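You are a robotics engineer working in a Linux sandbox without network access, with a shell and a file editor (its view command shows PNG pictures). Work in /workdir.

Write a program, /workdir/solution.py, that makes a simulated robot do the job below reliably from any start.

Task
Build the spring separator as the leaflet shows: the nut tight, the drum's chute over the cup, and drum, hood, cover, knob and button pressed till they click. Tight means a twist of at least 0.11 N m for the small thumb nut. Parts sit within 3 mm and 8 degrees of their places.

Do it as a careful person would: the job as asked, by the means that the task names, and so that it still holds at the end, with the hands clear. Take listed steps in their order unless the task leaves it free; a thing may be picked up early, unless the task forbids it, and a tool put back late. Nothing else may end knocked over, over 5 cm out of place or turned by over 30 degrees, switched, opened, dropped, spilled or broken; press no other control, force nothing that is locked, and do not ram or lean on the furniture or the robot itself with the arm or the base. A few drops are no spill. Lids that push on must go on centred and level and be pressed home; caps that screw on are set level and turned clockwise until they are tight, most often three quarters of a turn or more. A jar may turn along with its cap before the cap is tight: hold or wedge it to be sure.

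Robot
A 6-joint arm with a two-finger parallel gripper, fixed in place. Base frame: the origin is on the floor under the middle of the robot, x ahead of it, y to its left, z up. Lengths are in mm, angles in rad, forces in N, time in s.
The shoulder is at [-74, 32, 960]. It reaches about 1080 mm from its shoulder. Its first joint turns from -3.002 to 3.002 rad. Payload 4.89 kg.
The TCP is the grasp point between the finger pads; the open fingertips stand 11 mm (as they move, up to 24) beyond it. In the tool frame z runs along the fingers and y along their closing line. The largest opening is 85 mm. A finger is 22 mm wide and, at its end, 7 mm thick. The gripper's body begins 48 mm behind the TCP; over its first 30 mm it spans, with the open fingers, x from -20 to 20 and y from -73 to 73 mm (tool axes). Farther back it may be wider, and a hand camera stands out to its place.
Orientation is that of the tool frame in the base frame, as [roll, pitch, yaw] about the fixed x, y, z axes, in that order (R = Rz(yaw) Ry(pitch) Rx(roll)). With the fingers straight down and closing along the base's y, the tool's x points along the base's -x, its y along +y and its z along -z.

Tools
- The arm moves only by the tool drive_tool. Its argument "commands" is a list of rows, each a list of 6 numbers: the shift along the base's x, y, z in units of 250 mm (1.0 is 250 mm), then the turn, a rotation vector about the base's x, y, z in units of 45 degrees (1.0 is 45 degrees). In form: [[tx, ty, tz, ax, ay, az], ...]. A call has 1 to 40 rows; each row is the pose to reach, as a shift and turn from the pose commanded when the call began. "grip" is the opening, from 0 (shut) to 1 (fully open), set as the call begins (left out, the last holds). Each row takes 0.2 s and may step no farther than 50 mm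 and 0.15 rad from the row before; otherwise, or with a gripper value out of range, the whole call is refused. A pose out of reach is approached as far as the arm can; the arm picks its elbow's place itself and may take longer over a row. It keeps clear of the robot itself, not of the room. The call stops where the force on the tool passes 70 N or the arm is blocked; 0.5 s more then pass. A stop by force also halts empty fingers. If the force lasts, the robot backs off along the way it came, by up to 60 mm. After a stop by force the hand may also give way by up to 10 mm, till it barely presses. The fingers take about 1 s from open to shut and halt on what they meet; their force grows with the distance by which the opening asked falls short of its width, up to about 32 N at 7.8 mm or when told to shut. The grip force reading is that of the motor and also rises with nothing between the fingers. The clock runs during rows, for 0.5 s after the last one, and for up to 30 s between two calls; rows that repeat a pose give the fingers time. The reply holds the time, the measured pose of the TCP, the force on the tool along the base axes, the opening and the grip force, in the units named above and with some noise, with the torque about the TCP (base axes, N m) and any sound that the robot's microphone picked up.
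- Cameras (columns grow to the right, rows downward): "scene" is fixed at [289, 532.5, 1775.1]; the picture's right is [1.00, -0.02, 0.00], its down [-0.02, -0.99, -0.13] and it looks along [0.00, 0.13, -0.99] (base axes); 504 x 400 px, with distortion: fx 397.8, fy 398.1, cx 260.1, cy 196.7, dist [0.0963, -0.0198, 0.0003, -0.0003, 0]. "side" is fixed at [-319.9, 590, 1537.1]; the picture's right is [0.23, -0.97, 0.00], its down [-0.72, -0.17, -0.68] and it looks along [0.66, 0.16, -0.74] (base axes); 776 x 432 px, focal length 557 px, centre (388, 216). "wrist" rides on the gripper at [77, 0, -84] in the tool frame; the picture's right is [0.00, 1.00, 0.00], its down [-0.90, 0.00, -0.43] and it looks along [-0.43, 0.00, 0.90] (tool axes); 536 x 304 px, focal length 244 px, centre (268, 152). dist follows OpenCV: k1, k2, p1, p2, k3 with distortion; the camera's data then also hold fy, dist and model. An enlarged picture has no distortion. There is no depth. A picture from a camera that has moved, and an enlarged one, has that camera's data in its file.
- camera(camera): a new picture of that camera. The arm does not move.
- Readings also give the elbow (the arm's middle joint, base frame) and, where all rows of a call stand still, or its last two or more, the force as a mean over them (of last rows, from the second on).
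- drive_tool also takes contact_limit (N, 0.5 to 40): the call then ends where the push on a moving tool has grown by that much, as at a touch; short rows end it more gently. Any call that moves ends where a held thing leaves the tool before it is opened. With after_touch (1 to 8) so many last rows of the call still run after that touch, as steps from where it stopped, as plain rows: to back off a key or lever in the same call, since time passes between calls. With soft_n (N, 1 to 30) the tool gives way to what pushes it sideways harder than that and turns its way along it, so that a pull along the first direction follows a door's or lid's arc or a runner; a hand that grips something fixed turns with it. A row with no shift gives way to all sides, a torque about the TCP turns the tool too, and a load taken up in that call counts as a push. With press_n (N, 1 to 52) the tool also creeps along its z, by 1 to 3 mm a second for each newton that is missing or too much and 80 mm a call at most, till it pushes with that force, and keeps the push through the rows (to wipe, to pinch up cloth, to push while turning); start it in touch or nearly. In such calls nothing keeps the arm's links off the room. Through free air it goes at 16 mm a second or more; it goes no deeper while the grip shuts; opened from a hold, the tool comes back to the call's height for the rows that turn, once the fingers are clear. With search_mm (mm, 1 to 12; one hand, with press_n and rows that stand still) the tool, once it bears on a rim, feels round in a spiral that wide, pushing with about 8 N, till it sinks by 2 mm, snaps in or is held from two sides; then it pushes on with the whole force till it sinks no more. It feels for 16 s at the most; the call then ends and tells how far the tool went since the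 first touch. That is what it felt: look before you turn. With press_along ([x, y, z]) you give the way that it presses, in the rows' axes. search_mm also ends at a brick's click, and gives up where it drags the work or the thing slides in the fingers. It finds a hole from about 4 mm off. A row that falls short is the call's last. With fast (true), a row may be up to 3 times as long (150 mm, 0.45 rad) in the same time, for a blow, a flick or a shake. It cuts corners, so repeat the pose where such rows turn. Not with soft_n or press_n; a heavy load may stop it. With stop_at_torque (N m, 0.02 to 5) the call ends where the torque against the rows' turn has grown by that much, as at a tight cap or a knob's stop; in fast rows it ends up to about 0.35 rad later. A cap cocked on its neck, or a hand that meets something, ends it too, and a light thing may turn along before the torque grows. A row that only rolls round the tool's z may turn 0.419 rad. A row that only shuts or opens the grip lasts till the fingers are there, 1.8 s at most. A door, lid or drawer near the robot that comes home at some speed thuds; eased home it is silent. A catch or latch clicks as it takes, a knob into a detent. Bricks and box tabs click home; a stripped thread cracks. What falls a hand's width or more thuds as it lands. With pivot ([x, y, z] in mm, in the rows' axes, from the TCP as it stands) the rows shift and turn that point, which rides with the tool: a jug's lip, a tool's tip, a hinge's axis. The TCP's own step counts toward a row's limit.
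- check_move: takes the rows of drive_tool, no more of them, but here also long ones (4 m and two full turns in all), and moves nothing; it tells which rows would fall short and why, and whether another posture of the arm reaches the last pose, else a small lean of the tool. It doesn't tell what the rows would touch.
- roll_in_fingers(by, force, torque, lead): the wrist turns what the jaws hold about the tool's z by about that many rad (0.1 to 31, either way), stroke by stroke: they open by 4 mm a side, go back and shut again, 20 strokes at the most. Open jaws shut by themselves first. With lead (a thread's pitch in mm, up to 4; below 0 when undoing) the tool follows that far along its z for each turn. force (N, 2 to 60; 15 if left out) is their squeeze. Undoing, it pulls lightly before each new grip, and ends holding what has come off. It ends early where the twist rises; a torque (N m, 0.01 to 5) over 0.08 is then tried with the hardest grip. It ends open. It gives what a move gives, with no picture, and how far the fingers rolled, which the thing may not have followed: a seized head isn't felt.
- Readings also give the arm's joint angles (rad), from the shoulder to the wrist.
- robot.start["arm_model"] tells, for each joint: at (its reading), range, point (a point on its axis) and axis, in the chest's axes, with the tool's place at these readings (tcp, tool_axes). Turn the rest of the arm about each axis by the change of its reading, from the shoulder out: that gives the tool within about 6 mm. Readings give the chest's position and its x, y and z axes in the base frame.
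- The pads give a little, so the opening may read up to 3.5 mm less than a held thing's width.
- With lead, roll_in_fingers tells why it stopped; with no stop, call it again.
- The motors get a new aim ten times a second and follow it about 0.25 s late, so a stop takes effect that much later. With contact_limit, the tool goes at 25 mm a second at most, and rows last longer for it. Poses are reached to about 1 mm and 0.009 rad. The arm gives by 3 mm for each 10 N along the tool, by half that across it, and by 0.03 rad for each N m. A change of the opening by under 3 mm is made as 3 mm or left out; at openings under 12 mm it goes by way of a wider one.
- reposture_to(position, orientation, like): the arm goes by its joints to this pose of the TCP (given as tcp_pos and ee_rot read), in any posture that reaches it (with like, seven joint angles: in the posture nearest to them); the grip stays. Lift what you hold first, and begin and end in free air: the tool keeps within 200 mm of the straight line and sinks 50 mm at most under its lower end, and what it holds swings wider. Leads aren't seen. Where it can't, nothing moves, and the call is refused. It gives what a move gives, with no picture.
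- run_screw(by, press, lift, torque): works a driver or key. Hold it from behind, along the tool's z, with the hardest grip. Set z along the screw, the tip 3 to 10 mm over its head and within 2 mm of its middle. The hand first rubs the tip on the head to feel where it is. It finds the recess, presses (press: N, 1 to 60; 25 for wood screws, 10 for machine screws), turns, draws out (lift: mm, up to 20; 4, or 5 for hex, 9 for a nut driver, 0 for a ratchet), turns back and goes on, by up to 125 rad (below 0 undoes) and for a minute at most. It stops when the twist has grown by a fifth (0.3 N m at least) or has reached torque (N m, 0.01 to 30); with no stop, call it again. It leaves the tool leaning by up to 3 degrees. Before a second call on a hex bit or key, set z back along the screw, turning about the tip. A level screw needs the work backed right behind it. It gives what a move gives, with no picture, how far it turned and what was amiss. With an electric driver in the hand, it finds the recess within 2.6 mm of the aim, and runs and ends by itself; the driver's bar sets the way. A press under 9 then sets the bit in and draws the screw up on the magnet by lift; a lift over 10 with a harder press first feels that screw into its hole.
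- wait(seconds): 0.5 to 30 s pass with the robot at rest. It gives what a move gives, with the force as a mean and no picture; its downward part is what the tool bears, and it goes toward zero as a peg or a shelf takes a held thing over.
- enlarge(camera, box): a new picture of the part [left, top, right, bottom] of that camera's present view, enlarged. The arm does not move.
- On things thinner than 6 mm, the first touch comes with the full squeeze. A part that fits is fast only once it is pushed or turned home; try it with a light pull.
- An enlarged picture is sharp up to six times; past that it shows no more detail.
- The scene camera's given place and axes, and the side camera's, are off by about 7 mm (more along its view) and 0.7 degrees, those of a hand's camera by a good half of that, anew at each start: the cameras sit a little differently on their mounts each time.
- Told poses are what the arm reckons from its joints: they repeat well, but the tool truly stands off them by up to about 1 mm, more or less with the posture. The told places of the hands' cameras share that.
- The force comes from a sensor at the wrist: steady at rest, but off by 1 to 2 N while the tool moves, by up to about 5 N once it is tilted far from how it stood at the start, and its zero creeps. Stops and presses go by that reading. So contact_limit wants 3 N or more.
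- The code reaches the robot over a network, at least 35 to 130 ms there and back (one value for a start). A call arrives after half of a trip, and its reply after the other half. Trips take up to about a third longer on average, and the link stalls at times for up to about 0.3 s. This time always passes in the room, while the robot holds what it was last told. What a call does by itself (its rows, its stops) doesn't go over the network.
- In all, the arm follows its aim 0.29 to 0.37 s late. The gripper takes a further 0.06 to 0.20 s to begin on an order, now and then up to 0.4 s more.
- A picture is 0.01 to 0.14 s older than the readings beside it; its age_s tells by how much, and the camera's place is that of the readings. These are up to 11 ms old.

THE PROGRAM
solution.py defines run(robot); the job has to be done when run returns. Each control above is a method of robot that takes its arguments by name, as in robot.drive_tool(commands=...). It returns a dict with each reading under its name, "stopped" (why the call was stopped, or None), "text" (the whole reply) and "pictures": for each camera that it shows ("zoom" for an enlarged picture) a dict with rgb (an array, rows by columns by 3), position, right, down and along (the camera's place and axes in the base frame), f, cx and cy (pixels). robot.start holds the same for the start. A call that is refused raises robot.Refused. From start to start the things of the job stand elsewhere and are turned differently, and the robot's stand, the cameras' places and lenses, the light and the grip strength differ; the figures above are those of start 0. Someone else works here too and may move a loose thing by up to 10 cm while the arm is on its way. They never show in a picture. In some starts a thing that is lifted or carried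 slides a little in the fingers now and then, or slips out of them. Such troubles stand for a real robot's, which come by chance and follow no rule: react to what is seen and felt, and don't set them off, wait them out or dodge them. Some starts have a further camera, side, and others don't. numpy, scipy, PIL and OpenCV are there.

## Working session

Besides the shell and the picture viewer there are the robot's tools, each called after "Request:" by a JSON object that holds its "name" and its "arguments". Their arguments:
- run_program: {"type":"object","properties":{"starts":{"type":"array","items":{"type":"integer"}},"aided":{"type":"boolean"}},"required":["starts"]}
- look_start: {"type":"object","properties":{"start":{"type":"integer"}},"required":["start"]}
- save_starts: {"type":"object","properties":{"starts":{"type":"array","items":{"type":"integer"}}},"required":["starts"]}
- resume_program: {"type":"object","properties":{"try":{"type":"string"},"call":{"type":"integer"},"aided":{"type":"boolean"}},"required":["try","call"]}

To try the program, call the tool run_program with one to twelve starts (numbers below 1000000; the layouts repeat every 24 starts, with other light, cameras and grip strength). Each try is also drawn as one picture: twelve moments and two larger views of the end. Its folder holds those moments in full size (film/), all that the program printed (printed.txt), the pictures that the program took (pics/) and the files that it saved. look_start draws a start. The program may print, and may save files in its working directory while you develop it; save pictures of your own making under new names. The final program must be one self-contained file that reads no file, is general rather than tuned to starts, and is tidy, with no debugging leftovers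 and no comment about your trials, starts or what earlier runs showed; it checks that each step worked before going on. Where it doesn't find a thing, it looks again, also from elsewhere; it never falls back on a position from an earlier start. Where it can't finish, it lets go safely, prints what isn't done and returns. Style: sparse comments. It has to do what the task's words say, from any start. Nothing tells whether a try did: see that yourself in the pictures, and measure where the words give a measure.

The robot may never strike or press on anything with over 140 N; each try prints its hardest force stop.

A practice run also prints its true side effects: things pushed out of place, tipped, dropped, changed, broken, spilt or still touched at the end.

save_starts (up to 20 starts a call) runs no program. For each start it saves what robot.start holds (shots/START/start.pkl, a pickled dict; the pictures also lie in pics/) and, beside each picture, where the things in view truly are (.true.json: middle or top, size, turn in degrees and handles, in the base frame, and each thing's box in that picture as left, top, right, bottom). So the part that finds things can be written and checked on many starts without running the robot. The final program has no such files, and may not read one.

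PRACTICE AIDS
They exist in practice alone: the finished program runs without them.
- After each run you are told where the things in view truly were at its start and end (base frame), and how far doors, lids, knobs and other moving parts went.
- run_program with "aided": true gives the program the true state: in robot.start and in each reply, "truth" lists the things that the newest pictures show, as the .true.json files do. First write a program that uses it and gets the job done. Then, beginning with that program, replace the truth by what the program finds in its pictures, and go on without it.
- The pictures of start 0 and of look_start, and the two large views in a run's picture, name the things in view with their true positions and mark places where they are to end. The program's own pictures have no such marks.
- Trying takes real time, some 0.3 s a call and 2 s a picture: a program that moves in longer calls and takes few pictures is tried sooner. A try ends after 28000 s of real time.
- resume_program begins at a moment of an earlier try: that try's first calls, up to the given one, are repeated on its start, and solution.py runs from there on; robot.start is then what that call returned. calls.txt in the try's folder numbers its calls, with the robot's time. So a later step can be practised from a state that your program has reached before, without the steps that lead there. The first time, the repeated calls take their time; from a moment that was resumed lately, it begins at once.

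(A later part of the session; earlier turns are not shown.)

Request:
{"name": "run_program", "arguments": {"starts": [9612,9613,9614,9615,9616,9617,9618,9619,9620,9621,9622,9623]}}

```text
start 9612: the program ran to its end; ended at 720 s after 422 calls; force stops 0; side effects: none; picture: runs/039_start9612/film.png
truly, at the start (base frame, mm): separator base middle [672.0, 453.0, 779.0], turned -45.0 degrees; floor disc middle [598.0, 311.0, 745.0], turned -103.0 degrees; rotor middle [674.0, 270.0, 747.0], turned 32.0 degrees; catch cup middle [719.0, 222.0, 758.0], turned -45.0 degrees; baffle ring middle [558.0, 644.0, 749.0], turned -37.0 degrees; hopper middle [542.0, 401.0, 758.0], turned -88.0 degrees; battery middle [737.0, 527.0, 765.0], turned -154.0 degrees; battery middle [794.0, 285.0, 765.0], turned -10.0 degrees; small thumb nut middle [459.0, 557.0, 747.0], turned 55.0 degrees; separator drum middle [662.0, 725.0, 765.0], turned 51.0 degrees; drum hood middle [477.0, 485.0, 750.0], turned 34.0 degrees; battery cover middle [868.0, 449.0, 761.0], turned 20.0 degrees; speed knob middle [842.0, 262.0, 749.0], turned 7.0 degrees; run button middle [494.0, 356.0, 747.0], turned 174.0 degrees; locating pin middle [812.0, 141.0, 764.0], turned -45.0 degrees; locating pin middle [841.0, 112.0, 764.0], turned -45.0 degrees
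truly, at the end (base frame, mm): separator base middle [671.0, 452.0, 779.0], turned -45.0 degrees; floor disc middle [631.0, 499.0, 787.0], turned -137.0 degrees; rotor middle [632.0, 500.0, 799.0], turned 135.0 degrees; catch cup middle [679.0, 452.0, 800.0], turned -120.0 degrees; baffle ring middle [631.0, 500.0, 855.0], turned -72.0 degrees; hopper middle [631.0, 499.0, 883.0], turned -93.0 degrees; battery middle [751.0, 422.0, 807.0], turned -149.0 degrees; battery middle [728.0, 398.0, 807.0], turned 54.0 degrees; small thumb nut middle [631.0, 500.0, 813.0], turned -31.0 degrees; separator drum middle [639.0, 491.0, 818.0], turned -45.0 degrees; drum hood middle [631.0, 500.0, 866.0], turned 99.0 degrees; battery cover middle [739.0, 410.0, 809.0], turned -45.0 degrees; speed knob middle [697.0, 368.0, 791.0], turned 62.0 degrees; run button middle [661.0, 402.0, 790.0], turned 169.0 degrees; wedge cord lock middle [451.0, 680.0, 746.0], turned -70.0 degrees; ladder lock middle [547.0, 776.0, 745.0], turned -30.0 degrees

start 9613: the program ran to its end; ended at 672 s after 406 calls; force stops 0; side effects: none; picture: runs/039_start9613/film.png
truly, at the start (base frame, mm): separator base middle [268.0, 716.0, 779.0], turned -7.0 degrees; floor disc middle [126.0, 592.0, 745.0], turned 82.0 degrees; rotor middle [200.0, 601.0, 747.0], turned -5.0 degrees; catch cup middle [497.0, 633.0, 758.0], turned -110.0 degrees; baffle ring middle [100.0, 687.0, 749.0], turned -88.0 degrees; hopper middle [293.0, 883.0, 758.0], turned 124.0 degrees; battery middle [433.0, 736.0, 765.0], turned 174.0 degrees; battery middle [485.0, 737.0, 765.0], turned -155.0 degrees; small thumb nut middle [22.0, 579.0, 747.0], turned 76.0 degrees; separator drum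 middle [62.0, 801.0, 765.0], turned 44.0 degrees; drum hood middle [15.0, 649.0, 750.0], turned -89.0 degrees; battery cover middle [529.0, 882.0, 761.0], turned -111.0 degrees; speed knob middle [351.0, 583.0, 749.0], turned -68.0 degrees; run button middle [435.0, 589.0, 747.0], turned -99.0 degrees; triangle ring middle [-63.0, 612.0, 745.0], turned 20.0 degrees
truly, at the end (base frame, mm): separator base middle [268.0, 715.0, 779.0], turned -7.0 degrees; floor disc middle [207.0, 728.0, 787.0], turned 45.0 degrees; rotor middle [207.0, 728.0, 799.0], turned -7.0 degrees; catch cup middle [275.0, 720.0, 800.0], turned -147.0 degrees; baffle ring middle [207.0, 728.0, 855.0], turned 5.0 degrees; hopper middle [206.0, 728.0, 883.0], turned 118.0 degrees; battery middle [345.0, 707.0, 807.0], turned -112.0 degrees; battery middle [349.0, 740.0, 807.0], turned -71.0 degrees; small thumb nut middle [207.0, 728.0, 813.0], turned 22.0 degrees; separator drum middle [219.0, 726.0, 818.0], turned -7.0 degrees; drum hood middle [207.0, 728.0, 866.0], turned -166.0 degrees; battery cover middle [347.0, 724.0, 809.0], turned -7.0 degrees; speed knob middle [340.0, 664.0, 791.0], turned -75.0 degrees; run button middle [290.0, 669.0, 790.0], turned -56.0 degrees; wedge cord lock middle [-62.0, 750.0, 746.0], turned -25.0 degrees; triangle ring middle [-63.0, 612.0, 745.0], turned 20.0 degrees

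start 9614: the program ran to its end; ended at 666 s after 394 calls; force stops 0; side effects: none; picture: runs/039_start9614/film.png
truly, at the start (base frame, mm): separator base middle [305.0, 695.0, 779.0], turned 0.0 degrees; floor disc middle [185.0, 570.0, 745.0], turned -105.0 degrees; rotor middle [258.0, 549.0, 747.0], turned 1.0 degrees; catch cup middle [530.0, 578.0, 758.0], turned -93.0 degrees; baffle ring middle [94.0, 673.0, 749.0], turned -106.0 degrees; hopper middle [276.0, 805.0, 758.0], turned -22.0 degrees; battery middle [542.0, 653.0, 765.0], turned 109.0 degrees; battery middle [476.0, 649.0, 765.0], turned -54.0 degrees; small thumb nut middle [381.0, 821.0, 747.0], turned 0.0 degrees; separator drum middle [77.0, 899.0, 765.0], turned 4.0 degrees; drum hood middle [95.0, 559.0, 750.0], turned 7.0 degrees; battery cover middle [346.0, 525.0, 761.0], turned -73.0 degrees; speed knob middle [364.0, 600.0, 749.0], turned 70.0 degrees; run button middle [175.0, 511.0, 747.0], turned 150.0 degrees; triangle ring middle [-13.0, 562.0, 745.0], turned 20.0 degrees
truly, at the end (base frame, mm): separator base middle [305.0, 695.0, 779.0], turned 0.0 degrees; floor disc middle [243.0, 700.0, 787.0], turned -115.0 degrees; rotor middle [243.0, 700.0, 799.0], turned 90.0 degrees; catch cup middle [311.0, 700.0, 800.0], turned -123.0 degrees; baffle ring middle [243.0, 700.0, 855.0], turned -66.0 degrees; hopper middle [243.0, 700.0, 883.0], turned -72.0 degrees; battery middle [383.0, 697.0, 807.0], turned 118.0 degrees; battery middle [383.0, 729.0, 807.0], turned 36.0 degrees; small thumb nut middle [243.0, 700.0, 813.0], turned -15.0 degrees; separator drum middle [255.0, 700.0, 818.0], turned 0.0 degrees; drum hood middle [243.0,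 700.0, 866.0], turned 36.0 degrees; battery cover middle [383.0, 713.0, 809.0], turned -180.0 degrees; speed knob middle [383.0, 653.0, 791.0], turned 60.0 degrees; run button middle [333.0, 652.0, 790.0], turned 141.0 degrees; separator leaflet middle [377.0, 966.0, 873.0], turned -4.0 degrees; wedge cord lock middle [-12.0, 700.0, 746.0], turned -25.0 degrees

start 9615: the program ran to its end; ended at 655 s after 405 calls; force stops 0; side effects: none; picture: runs/039_start9615/film.png
truly, at the start (base frame, mm): separator base middle [746.0, 3.0, 779.0], turned -101.0 degrees; floor disc middle [583.0, 133.0, 745.0], turned -95.0 degrees; rotor middle [619.0, 9.0, 747.0], turned -57.0 degrees; catch cup middle [601.0, -144.0, 758.0], turned 152.0 degrees; baffle ring middle [709.0, 198.0, 749.0], turned -74.0 degrees; hopper middle [877.0, 31.0, 758.0], turned -121.0 degrees; battery middle [859.0, -230.0, 765.0], turned -6.0 degrees; battery middle [909.0, -177.0, 765.0], turned -136.0 degrees; small thumb nut middle [803.0, 172.0, 747.0], turned 120.0 degrees; separator drum middle [900.0, 157.0, 765.0], turned -7.0 degrees; drum hood middle [584.0, 211.0, 750.0], turned -92.0 degrees; battery cover middle [779.0, -234.0, 761.0], turned 0.0 degrees; speed knob middle [796.0, -165.0, 749.0], turned 162.0 degrees; run button middle [630.0, -55.0, 747.0], turned 49.0 degrees; triangle ring middle [612.0, 312.0, 745.0], turned -70.0 degrees; round ring middle [680.0, 368.0, 745.0], turned -90.0 degrees
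truly, at the end (base frame, mm): separator base middle [746.0, 3.0, 779.0], turned -101.0 degrees; floor disc middle [763.0, 63.0, 787.0], turned 17.0 degrees; rotor middle [762.0, 63.0, 799.0], turned -101.0 degrees; catch cup middle [750.0, -4.0, 800.0], turned -169.0 degrees; baffle ring middle [763.0, 63.0, 855.0], turned -25.0 degrees; hopper middle [762.0, 63.0, 883.0], turned -161.0 degrees; battery middle [732.0, -74.0, 807.0], turned -17.0 degrees; battery middle [765.0, -80.0, 807.0], turned -167.0 degrees; small thumb nut middle [763.0, 63.0, 813.0], turned 133.0 degrees; separator drum middle [760.0, 51.0, 818.0], turned -101.0 degrees; drum hood middle [763.0, 63.0, 866.0], turned -122.0 degrees; battery cover middle [749.0, -77.0, 809.0], turned -101.0 degrees; speed knob middle [690.0, -66.0, 791.0], turned -129.0 degrees; run button middle [699.0, -17.0, 790.0], turned 58.0 degrees; wedge cord lock middle [750.0, 312.0, 746.0], turned -115.0 degrees; separator leaflet middle [1070.0, -34.0, 873.0], turned -94.0 degrees

start 9616: the program ran to its end; ended at 714 s after 443 calls; force stops 0; side effects: none; picture: runs/039_start9616/film.png
truly, at the start (base frame, mm): separator base middle [528.0, -470.0, 779.0], turned -134.0 degrees; floor disc middle [496.0, -272.0, 745.0], turned 94.0 degrees; rotor middle [437.0, -410.0, 747.0], turned 130.0 degrees; catch cup middle [361.0, -469.0, 758.0], turned 84.0 degrees; baffle ring middle [655.0, -257.0, 749.0], turned -137.0 degrees; hopper middle [790.0, -427.0, 758.0], turned 24.0 degrees; battery middle [494.0, -698.0, 765.0], turned 171.0 degrees; battery middle [402.0, -323.0, 765.0], turned -135.0 degrees; small thumb nut middle [214.0, -520.0, 747.0], turned 44.0 degrees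; separator drum middle [719.0, -354.0, 765.0], turned 48.0 degrees; drum hood middle [591.0, -192.0, 750.0], turned -91.0 degrees; battery cover middle [579.0, -600.0, 761.0], turned 145.0 degrees; speed knob middle [674.0, -512.0, 749.0], turned 164.0 degrees; run button middle [370.0, -655.0, 747.0], turned 112.0 degrees; locating pin middle [212.0, -600.0, 764.0], turned -135.0 degrees; punch middle [242.0, -629.0, 767.0], turned -135.0 degrees
truly, at the end (base frame, mm): separator base middle [528.0, -470.0, 779.0], turned -134.0 degrees; floor disc middle [574.0, -429.0, 787.0], turned -15.0 degrees; rotor middle [574.0, -429.0, 799.0], turned 136.0 degrees; catch cup middle [527.0, -478.0, 800.0], turned 130.0 degrees; baffle ring middle [574.0, -429.0, 855.0], turned -141.0 degrees; hopper middle [574.0, -429.0, 883.0], turned 21.0 degrees; battery middle [499.0, -550.0, 807.0], turned -143.0 degrees; battery middle [475.0, -528.0, 807.0], turned -129.0 degrees; small thumb nut middle [574.0, -429.0, 813.0], turned 4.0 degrees; separator drum middle [566.0, -437.0, 818.0], turned -134.0 degrees; drum hood middle [574.0, -429.0, 866.0], turned -124.0 degrees; battery cover middle [487.0, -539.0, 809.0], turned -134.0 degrees; speed knob middle [444.0, -497.0, 791.0], turned 170.0 degrees; run button middle [477.0, -461.0, 790.0], turned -171.0 degrees; wedge cord lock middle [751.0, -239.0, 746.0], turned -160.0 degrees; separator leaflet middle [682.0, -745.0, 873.0], turned -136.0 degrees

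start 9617: the program ran to its end; ended at 649 s after 384 calls; force stops 0; side effects: none; picture: runs/039_start9617/film.png
truly, at the start (base frame, mm): separator base middle [629.0, 343.0, 779.0], turned -50.0 degrees; floor disc middle [423.0, 398.0, 745.0], turned -48.0 degrees; rotor middle [443.0, 308.0, 747.0], turned -13.0 degrees; catch cup middle [677.0, 154.0, 758.0], turned 112.0 degrees; baffle ring middle [449.0, 499.0, 749.0], turned -64.0 degrees; hopper middle [671.0, 489.0, 758.0], turned 171.0 degrees; battery middle [784.0, 260.0, 765.0], turned 64.0 degrees; battery middle [724.0, 197.0, 765.0], turned 28.0 degrees; small thumb nut middle [486.0, 250.0, 747.0], turned 91.0 degrees; separator drum middle [526.0, 571.0, 776.0], turned -80.0 degrees; drum hood middle [336.0, 461.0, 750.0], turned -36.0 degrees; battery cover middle [781.0, 376.0, 761.0], turned -154.0 degrees; speed knob middle [706.0, 414.0, 749.0], turned -118.0 degrees; run button middle [373.0, 352.0, 747.0], turned -121.0 degrees; locating pin middle [741.0, 71.0, 764.0], turned -45.0 degrees
truly, at the end (base frame, mm): separator base middle [629.0, 343.0, 779.0], turned -50.0 degrees; floor disc middle [592.0, 393.0, 787.0], turned -118.0 degrees; rotor middle [593.0, 394.0, 799.0], turned -50.0 degrees; catch cup middle [636.0, 341.0, 800.0], turned 111.0 degrees; baffle ring middle [593.0, 393.0, 855.0], turned -64.0 degrees; hopper middle [592.0, 394.0, 883.0], turned -169.0 degrees; battery middle [705.0, 306.0, 807.0], turned 119.0 degrees; battery middle [680.0, 284.0, 807.0], turned 38.0 degrees; small thumb nut middle [593.0, 393.0, 813.0], turned 55.0 degrees; separator drum middle [600.0, 384.0, 818.0], turned -51.0 degrees; drum hood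 middle [593.0, 393.0, 866.0], turned 4.0 degrees; battery cover middle [693.0, 294.0, 809.0], turned -50.0 degrees; speed knob middle [647.0, 256.0, 791.0], turned -98.0 degrees; run button middle [614.0, 293.0, 790.0], turned -141.0 degrees; separator leaflet middle [850.0, 537.0, 873.0], turned -48.0 degrees; wedge cord lock middle [380.0, 610.0, 746.0], turned -70.0 degrees

start 9618: the program ran to its end; ended at 690 s after 406 calls; force stops 0; side effects: none; picture: runs/039_start9618/film.png
truly, at the start (base frame, mm): separator base middle [389.0, 594.0, 779.0], turned -45.0 degrees; floor disc middle [219.0, 590.0, 745.0], turned -47.0 degrees; rotor middle [449.0, 429.0, 747.0], turned -151.0 degrees; catch cup middle [593.0, 499.0, 758.0], turned 57.0 degrees; baffle ring middle [288.0, 495.0, 749.0], turned -138.0 degrees; hopper middle [486.0, 724.0, 758.0], turned -102.0 degrees; battery middle [546.0, 424.0, 765.0], turned 145.0 degrees; battery middle [351.0, 463.0, 765.0], turned -66.0 degrees; small thumb nut middle [598.0, 582.0, 747.0], turned -110.0 degrees; separator drum middle [268.0, 795.0, 765.0], turned 45.0 degrees; drum hood middle [385.0, 385.0, 750.0], turned 138.0 degrees; battery cover middle [477.0, 344.0, 761.0], turned -58.0 degrees; speed knob middle [700.0, 581.0, 749.0], turned -82.0 degrees; run button middle [495.0, 482.0, 747.0], turned 0.0 degrees; locating pin middle [529.0, 283.0, 764.0], turned -45.0 degrees; punch middle [559.0, 313.0, 767.0], turned -45.0 degrees
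truly, at the end (base frame, mm): separator base middle [389.0, 594.0, 779.0], turned -45.0 degrees; floor disc middle [348.0, 641.0, 787.0], turned 18.0 degrees; rotor middle [348.0, 642.0, 799.0], turned 135.0 degrees; catch cup middle [396.0, 593.0, 800.0], turned 143.0 degrees; baffle ring middle [348.0, 642.0, 855.0], turned -146.0 degrees; hopper middle [348.0, 642.0, 883.0], turned -106.0 degrees; battery middle [468.0, 563.0, 807.0], turned 170.0 degrees; battery middle [445.0, 540.0, 807.0], turned -9.0 degrees; small thumb nut middle [348.0, 641.0, 813.0], turned -104.0 degrees; separator drum middle [357.0, 633.0, 818.0], turned -45.0 degrees; drum hood middle [348.0, 641.0, 866.0], turned 172.0 degrees; battery cover middle [457.0, 552.0, 809.0], turned -45.0 degrees; speed knob middle [414.0, 509.0, 791.0], turned -127.0 degrees; run button middle [378.0, 544.0, 790.0], turned -71.0 degrees; wedge cord lock middle [168.0, 822.0, 746.0], turned -70.0 degrees; separator leaflet middle [606.0, 840.0, 873.0], turned -44.0 degrees

start 9619: the program ran to its end; ended at 712 s after 422 calls; force stops 0; side effects: none; picture: runs/039_start9619/film.png
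truly, at the start (base frame, mm): separator base middle [305.0, 695.0, 779.0], turned 0.0 degrees; floor disc middle [213.0, 580.0, 745.0], turned -2.0 degrees; rotor middle [300.0, 551.0, 747.0], turned -100.0 degrees; catch cup middle [481.0, 640.0, 758.0], turned 96.0 degrees; baffle ring middle [104.0, 681.0, 749.0], turned 2.0 degrees; hopper middle [240.0, 807.0, 758.0], turned 109.0 degrees; battery middle [450.0, 538.0, 765.0], turned -79.0 degrees; battery middle [513.0, 558.0, 765.0], turned -121.0 degrees; small thumb nut middle [569.0, 526.0, 747.0], turned -147.0 degrees; separator drum middle [80.0, 771.0, 765.0], turned -4.0 degrees; drum hood middle [70.0, 592.0, 750.0], turned -80.0 degrees; battery cover middle [482.0, 776.0, 761.0], turned 19.0 degrees; speed knob middle [399.0, 808.0, 749.0], turned 116.0 degrees; run button middle [184.0, 525.0, 747.0], turned -43.0 degrees; locating pin middle [624.0, 574.0, 764.0], turned 0.0 degrees; punch middle [624.0, 616.0, 767.0], turned 0.0 degrees
truly, at the end (base frame, mm): separator base middle [305.0, 695.0, 779.0], turned 0.0 degrees; floor disc middle [243.0, 700.0, 787.0], turned -106.0 degrees; rotor middle [243.0, 701.0, 799.0], turned -90.0 degrees; catch cup middle [311.0, 700.0, 800.0], turned 86.0 degrees; baffle ring middle [242.0, 700.0, 855.0], turned 52.0 degrees; hopper middle [243.0, 700.0, 883.0], turned 119.0 degrees; battery middle [383.0, 729.0, 807.0], turned -9.0 degrees; battery middle [383.0, 697.0, 807.0], turned -112.0 degrees; small thumb nut middle [243.0, 700.0, 813.0], turned 147.0 degrees; separator drum middle [255.0, 700.0, 818.0], turned 0.0 degrees; drum hood middle [243.0, 700.0, 866.0], turned -30.0 degrees; battery cover middle [383.0, 713.0, 809.0], turned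 -180.0 degrees; speed knob middle [383.0, 653.0, 791.0], turned 66.0 degrees; run button middle [333.0, 652.0, 790.0], turned -53.0 degrees; separator leaflet middle [260.0, 1003.0, 873.0], turned 9.0 degrees; wedge cord lock middle [-12.0, 700.0, 746.0], turned -25.0 degrees

start 9620: the program ran to its end; ended at 777 s after 468 calls; force stops 0; side effects: none; picture: runs/039_start9620/film.png
truly, at the start (base frame, mm): separator base middle [305.0, 745.0, 779.0], turned 0.0 degrees; floor disc middle [201.0, 863.0, 745.0], turned 112.0 degrees; rotor middle [69.0, 650.0, 747.0], turned -17.0 degrees; catch cup middle [550.0, 603.0, 758.0], turned 17.0 degrees; baffle ring middle [342.0, 584.0, 749.0], turned 46.0 degrees; hopper middle [494.0, 897.0, 758.0], turned 147.0 degrees; battery middle [459.0, 692.0, 765.0], turned -25.0 degrees; battery middle [468.0, 570.0, 765.0], turned -135.0 degrees; small thumb nut middle [355.0, 838.0, 747.0], turned -3.0 degrees; separator drum middle [82.0, 812.0, 765.0], turned -172.0 degrees; drum hood middle [196.0, 609.0, 750.0], turned -8.0 degrees; battery cover middle [496.0, 798.0, 761.0], turned -13.0 degrees; speed knob middle [552.0, 691.0, 749.0], turned -74.0 degrees; run button middle [125.0, 656.0, 747.0], turned -155.0 degrees
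truly, at the end (base frame, mm): separator base middle [305.0, 745.0, 779.0], turned 0.0 degrees; floor disc middle [244.0, 750.0, 787.0], turned 64.0 degrees; rotor middle [243.0, 751.0, 799.0], turned -90.0 degrees; catch cup middle [311.0, 750.0, 800.0], turned -33.0 degrees; baffle ring middle [243.0, 750.0, 855.0], turned 56.0 degrees; hopper middle [243.0, 750.0, 883.0], turned 179.0 degrees; battery middle [383.0, 779.0, 807.0], turned 65.0 degrees; battery middle [383.0, 746.0, 807.0], turned -105.0 degrees; small thumb nut middle [243.0, 750.0, 813.0], turned -42.0 degrees; separator drum middle [255.0, 750.0, 818.0], turned -1.0 degrees; drum hood middle [243.0, 750.0, 866.0], turned -58.0 degrees; battery cover middle [383.0, 763.0, 809.0], turned 180.0 degrees; speed knob middle [383.0, 703.0, 791.0], turned -84.0 degrees; run button middle [333.0, 702.0, 790.0], turned -165.0 degrees; separator leaflet middle [221.0, 1053.0, 873.0], turned 1.0 degrees; wedge cord lock middle [-12.0, 750.0, 746.0], turned -25.0 degrees

start 9621: the program ran to its end; ended at 739 s after 420 calls; force stops 0; side effects: none; picture: runs/039_start9621/film.png
truly, at the start (base frame, mm): separator base middle [205.0, 795.0, 779.0], turned 0.0 degrees; floor disc middle [173.0, 910.0, 745.0], turned 40.0 degrees; rotor middle [383.0, 635.0, 747.0], turned -16.0 degrees; catch cup middle [405.0, 739.0, 758.0], turned -147.0 degrees; baffle ring middle [11.0, 745.0, 749.0], turned 8.0 degrees; hopper middle [274.0, 952.0, 758.0], turned 94.0 degrees; battery middle [444.0, 627.0, 765.0], turned -55.0 degrees; battery middle [101.0, 904.0, 765.0], turned 111.0 degrees; small thumb nut middle [230.0, 697.0, 747.0], turned 96.0 degrees; separator drum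 middle [-28.0, 862.0, 765.0], turned -178.0 degrees; drum hood middle [52.0, 655.0, 750.0], turned 80.0 degrees; battery cover middle [404.0, 912.0, 761.0], turned 177.0 degrees; speed knob middle [285.0, 644.0, 749.0], turned -174.0 degrees; run button middle [159.0, 654.0, 747.0], turned 38.0 degrees
truly, at the end (base frame, mm): separator base middle [205.0, 795.0, 779.0], turned 0.0 degrees; floor disc middle [143.0, 800.0, 787.0], turned -60.0 degrees; rotor middle [143.0, 801.0, 799.0], turned 90.0 degrees; catch cup middle [211.0, 800.0, 800.0], turned -178.0 degrees; baffle ring middle [143.0, 800.0, 855.0], turned -63.0 degrees; hopper middle [142.0, 800.0, 883.0], turned 114.0 degrees; battery middle [283.0, 797.0, 807.0], turned -36.0 degrees; battery middle [283.0, 829.0, 807.0], turned 110.0 degrees; small thumb nut middle [143.0, 800.0, 813.0], turned 61.0 degrees; separator drum middle [155.0, 800.0, 818.0], turned 0.0 degrees; drum hood middle [143.0, 800.0, 866.0], turned 101.0 degrees; battery cover middle [283.0, 813.0, 809.0], turned 180.0 degrees; speed knob middle [283.0, 753.0, 791.0], turned -174.0 degrees; run button middle [233.0, 752.0, 790.0], turned 76.0 degrees; wedge cord lock middle [-112.0, 800.0, 746.0], turned -25.0 degrees; separator leaflet middle [144.0, 1128.0, 873.0], turned 9.0 degrees

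start 9622: the program ran to its end; ended at 695 s after 409 calls; force stops 0; side effects: none; picture: runs/039_start9622/film.png
truly, at the start (base frame, mm): separator base middle [648.0, 395.0, 779.0], turned -57.0 degrees; floor disc middle [428.0, 398.0, 745.0], turned -46.0 degrees; rotor middle [545.0, 307.0, 747.0], turned 56.0 degrees; catch cup middle [686.0, 129.0, 758.0], turned -112.0 degrees; baffle ring middle [512.0, 544.0, 749.0], turned -59.0 degrees; hopper middle [619.0, 600.0, 758.0], turned -134.0 degrees; battery middle [475.0, 465.0, 765.0], turned -98.0 degrees; battery middle [790.0, 315.0, 765.0], turned -140.0 degrees; small thumb nut middle [665.0, 200.0, 747.0], turned 115.0 degrees; separator drum middle [583.0, 680.0, 765.0], turned -137.0 degrees; drum hood middle [365.0, 466.0, 750.0], turned -118.0 degrees; battery cover middle [767.0, 475.0, 761.0], turned -174.0 degrees; speed knob middle [873.0, 334.0, 749.0], turned 110.0 degrees; run button middle [728.0, 243.0, 747.0], turned -154.0 degrees; triangle ring middle [317.0, 547.0, 745.0], turned -25.0 degrees; round ring middle [327.0, 635.0, 745.0], turned -45.0 degrees
truly, at the end (base frame, mm): separator base middle [648.0, 395.0, 779.0], turned -57.0 degrees; floor disc middle [618.0, 449.0, 787.0], turned -142.0 degrees; rotor middle [618.0, 449.0, 799.0], turned 33.0 degrees; catch cup middle [656.0, 393.0, 800.0], turned -59.0 degrees; baffle ring middle [618.0, 449.0, 855.0], turned -106.0 degrees; hopper middle [618.0, 449.0, 883.0], turned -150.0 degrees; battery middle [692.0, 331.0, 807.0], turned -94.0 degrees; battery middle [719.0, 348.0, 807.0], turned -77.0 degrees; small thumb nut middle [618.0, 449.0, 813.0], turned 161.0 degrees; separator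 drum middle [624.0, 439.0, 818.0], turned -57.0 degrees; drum hood middle [618.0, 449.0, 866.0], turned -156.0 degrees; battery cover middle [706.0, 340.0, 809.0], turned -57.0 degrees; speed knob middle [656.0, 307.0, 791.0], turned 103.0 degrees; run button middle [627.0, 348.0, 790.0], turned -80.0 degrees; separator leaflet middle [909.0, 604.0, 873.0], turned -53.0 degrees; wedge cord lock middle [416.0, 645.0, 746.0], turned -70.0 degrees

start 9623: the program ran to its end; ended at 707 s after 416 calls; force stops 0; side effects: none; picture: runs/039_start9623/film.png
truly, at the start (base frame, mm): separator base middle [255.0, 745.0, 779.0], turned 0.0 degrees; floor disc middle [189.0, 634.0, 745.0], turned -132.0 degrees; rotor middle [333.0, 872.0, 747.0], turned 120.0 degrees; catch cup middle [382.0, 627.0, 758.0], turned -72.0 degrees; baffle ring middle [75.0, 742.0, 749.0], turned -36.0 degrees; hopper middle [186.0, 893.0, 758.0], turned 147.0 degrees; battery middle [422.0, 774.0, 765.0], turned 74.0 degrees; battery middle [161.0, 560.0, 765.0], turned 43.0 degrees; small thumb nut middle [491.0, 676.0, 747.0], turned -166.0 degrees; separator drum middle [44.0, 880.0, 765.0], turned 140.0 degrees; drum hood middle [35.0, 638.0, 750.0], turned -22.0 degrees; battery cover middle [424.0, 868.0, 761.0], turned 89.0 degrees; speed knob middle [285.0, 634.0, 749.0], turned -29.0 degrees; run button middle [450.0, 608.0, 747.0], turned 113.0 degrees; triangle ring middle [-63.0, 612.0, 745.0], turned 20.0 degrees; round ring middle [-118.0, 680.0, 745.0], turned 0.0 degrees
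truly, at the end (base frame, mm): separator base middle [255.0, 745.0, 779.0], turned 0.0 degrees; floor disc middle [193.0, 750.0, 787.0], turned 158.0 degrees; rotor middle [193.0, 750.0, 799.0], turned -180.0 degrees; catch cup middle [260.0, 750.0, 800.0], turned -172.0 degrees; baffle ring middle [192.0, 750.0, 855.0], turned 24.0 degrees; hopper middle [193.0, 749.0, 883.0], turned 177.0 degrees; battery middle [332.0, 779.0, 807.0], turned 15.0 degrees; battery middle [333.0, 746.0, 807.0], turned 44.0 degrees; small thumb nut middle [193.0, 750.0, 813.0], turned 179.0 degrees; separator drum middle [205.0, 750.0, 818.0], turned 0.0 degrees; drum hood middle [193.0, 750.0, 866.0], turned -82.0 degrees; battery cover middle [333.0, 763.0, 809.0], turned 0.0 degrees; speed knob middle [333.0, 703.0, 791.0], turned -29.0 degrees; run button middle [283.0, 702.0, 790.0], turned -157.0 degrees; wedge cord lock middle [-62.0, 750.0, 746.0], turned -25.0 degrees; separator leaflet middle [286.0, 1059.0, 873.0], turned -6.0 degrees
```

```bash
cd /workdir && cmp solution.py solution_036.py && echo same; for d in runs/039_start*; do echo ${d##*start} $(grep -c wait $d/calls.txt) "printed: $(wc -c < $d/printed.txt)"; done; ls runs | tail -30; wc -l solution.py; grep -n "#" solution.py | head -60; grep -n "open(\|truth\|pickle\|np.load\|imwrite" solution.py
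```

```text
same
9612 0 printed: 0
9613 0 printed: 0
9614 0 printed: 0
9615 0 printed: 0
9616 1 printed: 0
9617 0 printed: 0
9618 1 printed: 0
9619 1 printed: 0
9620 1 printed: 0
9621 0 printed: 0
9622 0 printed: 0
9623 0 printed: 0
037_start7205
037_start7207
037_start7211
037_start7216
037_start7217
037_start7222
038_start9600
038_start9601
038_start9602
038_start9603
038_start9604
038_start9605
038_start9606
038_start9607
038_start9608
038_start9609
038_start9610
038_start9611
039_start9612
039_start9613
039_start9614
039_start9615
039_start9616
039_start9617
039_start9618
039_start9619
039_start9620
039_start9621
039_start9622
039_start9623
2124 solution.py
20:# ---------------------------------------------------------------- poses
106:# ---------------------------------------------------------------- shapes (mm, origin under the middle)
237:# ---------------------------------------------------------------- pictures and outline fitting
530:    # Rolling the hand tells all but the camera's height, which the fingertips give.
539:# ---------------------------------------------------------------- the arm
673:            # Rows count from the commanded pose, which can only be told from where the tool stands.
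746:# ---------------------------------------------------------------- what is in the way
848:# ---------------------------------------------------------------- finding things
850:# Ranges of hue, saturation and lightness.
1127:# ---------------------------------------------------------------- the steps and how to hold their parts
1270:# ---------------------------------------------------------------- planning
1465:# ---------------------------------------------------------------- moving about and looking
1562:    # ------------------------------------------------------------ the base
1644:    # ------------------------------------------------------------ the parts
1780:# ---------------------------------------------------------------- the job
2081:            self.surveyed = False  # They are turned over on the table, where things may have been moved since.
```

```bash
cd /workdir && grep -n -B12 -A10 "\.wait(" solution.py | head -80; for d in runs/036_start* runs/037_start* runs/038_start* runs/039_start*; do echo ${d##*/} $(grep -c wait $d/calls.txt); done
```

```text
036_start7212 2
036_start7213 2
037_start7200 0
037_start7205 0
037_start7207 0
037_start7211 0
037_start7216 0
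037_start7217 1
037_start7222 0
038_start9600 1
038_start9601 0
038_start9602 0
038_start9603 0
038_start9604 1
038_start9605 0
038_start9606 0
038_start9607 0
038_start9608 1
038_start9609 0
038_start9610 0
038_start9611 0
039_start9612 0
039_start9613 0
039_start9614 0
039_start9615 0
039_start9616 1
039_start9617 0
039_start9618 1
039_start9619 1
039_start9620 1
039_start9621 0
039_start9622 0
039_start9623 0
```

```bash
cd /workdir && for s in 9616 9618 9619 9620; do echo == $s; grep -n -B3 -A2 wait runs/039_start$s/calls.txt | cut -c1-220; done; ls runs/039_start9616
```

```text
== 9616
29-29 73.8 s drive_tool
30-30 74.7 s drive_tool
31-31 77.0 s drive_tool
32:32 78.5 s wait
33-33 80.0 s drive_tool
34-34 81.6 s drive_tool
== 9618
116-116 322.2 s drive_tool
117-117 323.1 s drive_tool
118-118 324.2 s drive_tool
119:119 325.9 s wait
120-120 327.4 s drive_tool
121-121 330.4 s drive_tool
== 9619
29-29 76.3 s drive_tool
30-30 77.3 s drive_tool
31-31 79.0 s drive_tool
32:32 80.5 s wait
33-33 82.1 s drive_tool
34-34 83.4 s drive_tool
== 9620
393-393 685.7 s drive_tool
394-394 686.7 s drive_tool
395-395 688.0 s drive_tool
396:396 689.7 s wait
397-397 691.3 s drive_tool
398-398 692.5 s drive_tool
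calls.txt
film
film.png
pics
printed.txt
solution.py
```

```bash
cd /workdir && grep -n -B14 -A12 "wait" solution.py | head -90; for d in runs/03[4-9]_start*; do cmp -s $d/solution.py solution.py && echo "${d##*/} final $(grep -c wait $d/calls.txt)" || echo "${d##*/} other"; done
```

```text
1467-class Worker:
1468-    """Moves the hand about the table and keeps the room's picture up to date."""
1469-
1470-    def __init__(self, robot):
1471-        self.arm, self.room = Arm(robot), Room()
1472-        self.plan = Planner(self.arm.kin, self.room)
1473-        self.held = None
1474-        self.aligned = self.surveyed = False
1475-        self.last_seen, self.misses, self.looks = {}, [], None
1476-
1477-    def expect(self, stopped):
1478-        """Raises where a move did not go as planned."""
1479-        arm, held = self.arm, self.held
1480-        if held and (arm.width < held.least_width or 'left the tool' in (stopped or '')):
1481:            arm.act('wait', seconds=1.)
1482-            held.least_width = 3
1483-            held.distrust()
1484-            if arm.width < 3:
1485-                self.held = None
1486-                self.last_seen[held.step.name] = (arm.tool @ held.T)[:3, 3]
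1487-            raise Trouble('the %s slipped in the fingers' % held.step.name)
1488-        if stopped:
1489-            raise Trouble(stopped)
1490-
1491-    def rise(self, by, way=Z):
1492-        goal = self.plan.within_reach(shifted(self.arm.aim, way * by / way[2]))
1493-        if self.arm.go(goal, step=20, settle=0) and not self.held:
034_start7202 other
034_start7207 other
034_start7208 other
034_start7209 other
035_start7212 other
035_start7213 other
035_start7214 other
035_start7215 other
035_start7216 other
035_start7217 other
035_start7218 other
035_start7219 other
035_start7220 other
035_start7221 other
035_start7222 other
035_start7223 other
036_start7212 final 2
036_start7213 final 2
037_start7200 other
037_start7205 other
037_start7207 other
037_start7211 other
037_start7216 other
037_start7217 other
037_start7222 other
038_start9600 final 1
038_start9601 final 0
038_start9602 final 0
038_start9603 final 0
038_start9604 final 1
038_start9605 final 0
038_start9606 final 0
038_start9607 final 0
038_start9608 final 1
038_start9609 final 0
038_start9610 final 0
038_start9611 final 0
039_start9612 final 0
039_start9613 final 0
039_start9614 final 0
039_start9615 final 0
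039_start9616 final 1
039_start9617 final 0
039_start9618 final 1
039_start9619 final 1
039_start9620 final 1
039_start9621 final 0
039_start9622 final 0
039_start9623 final 0
```

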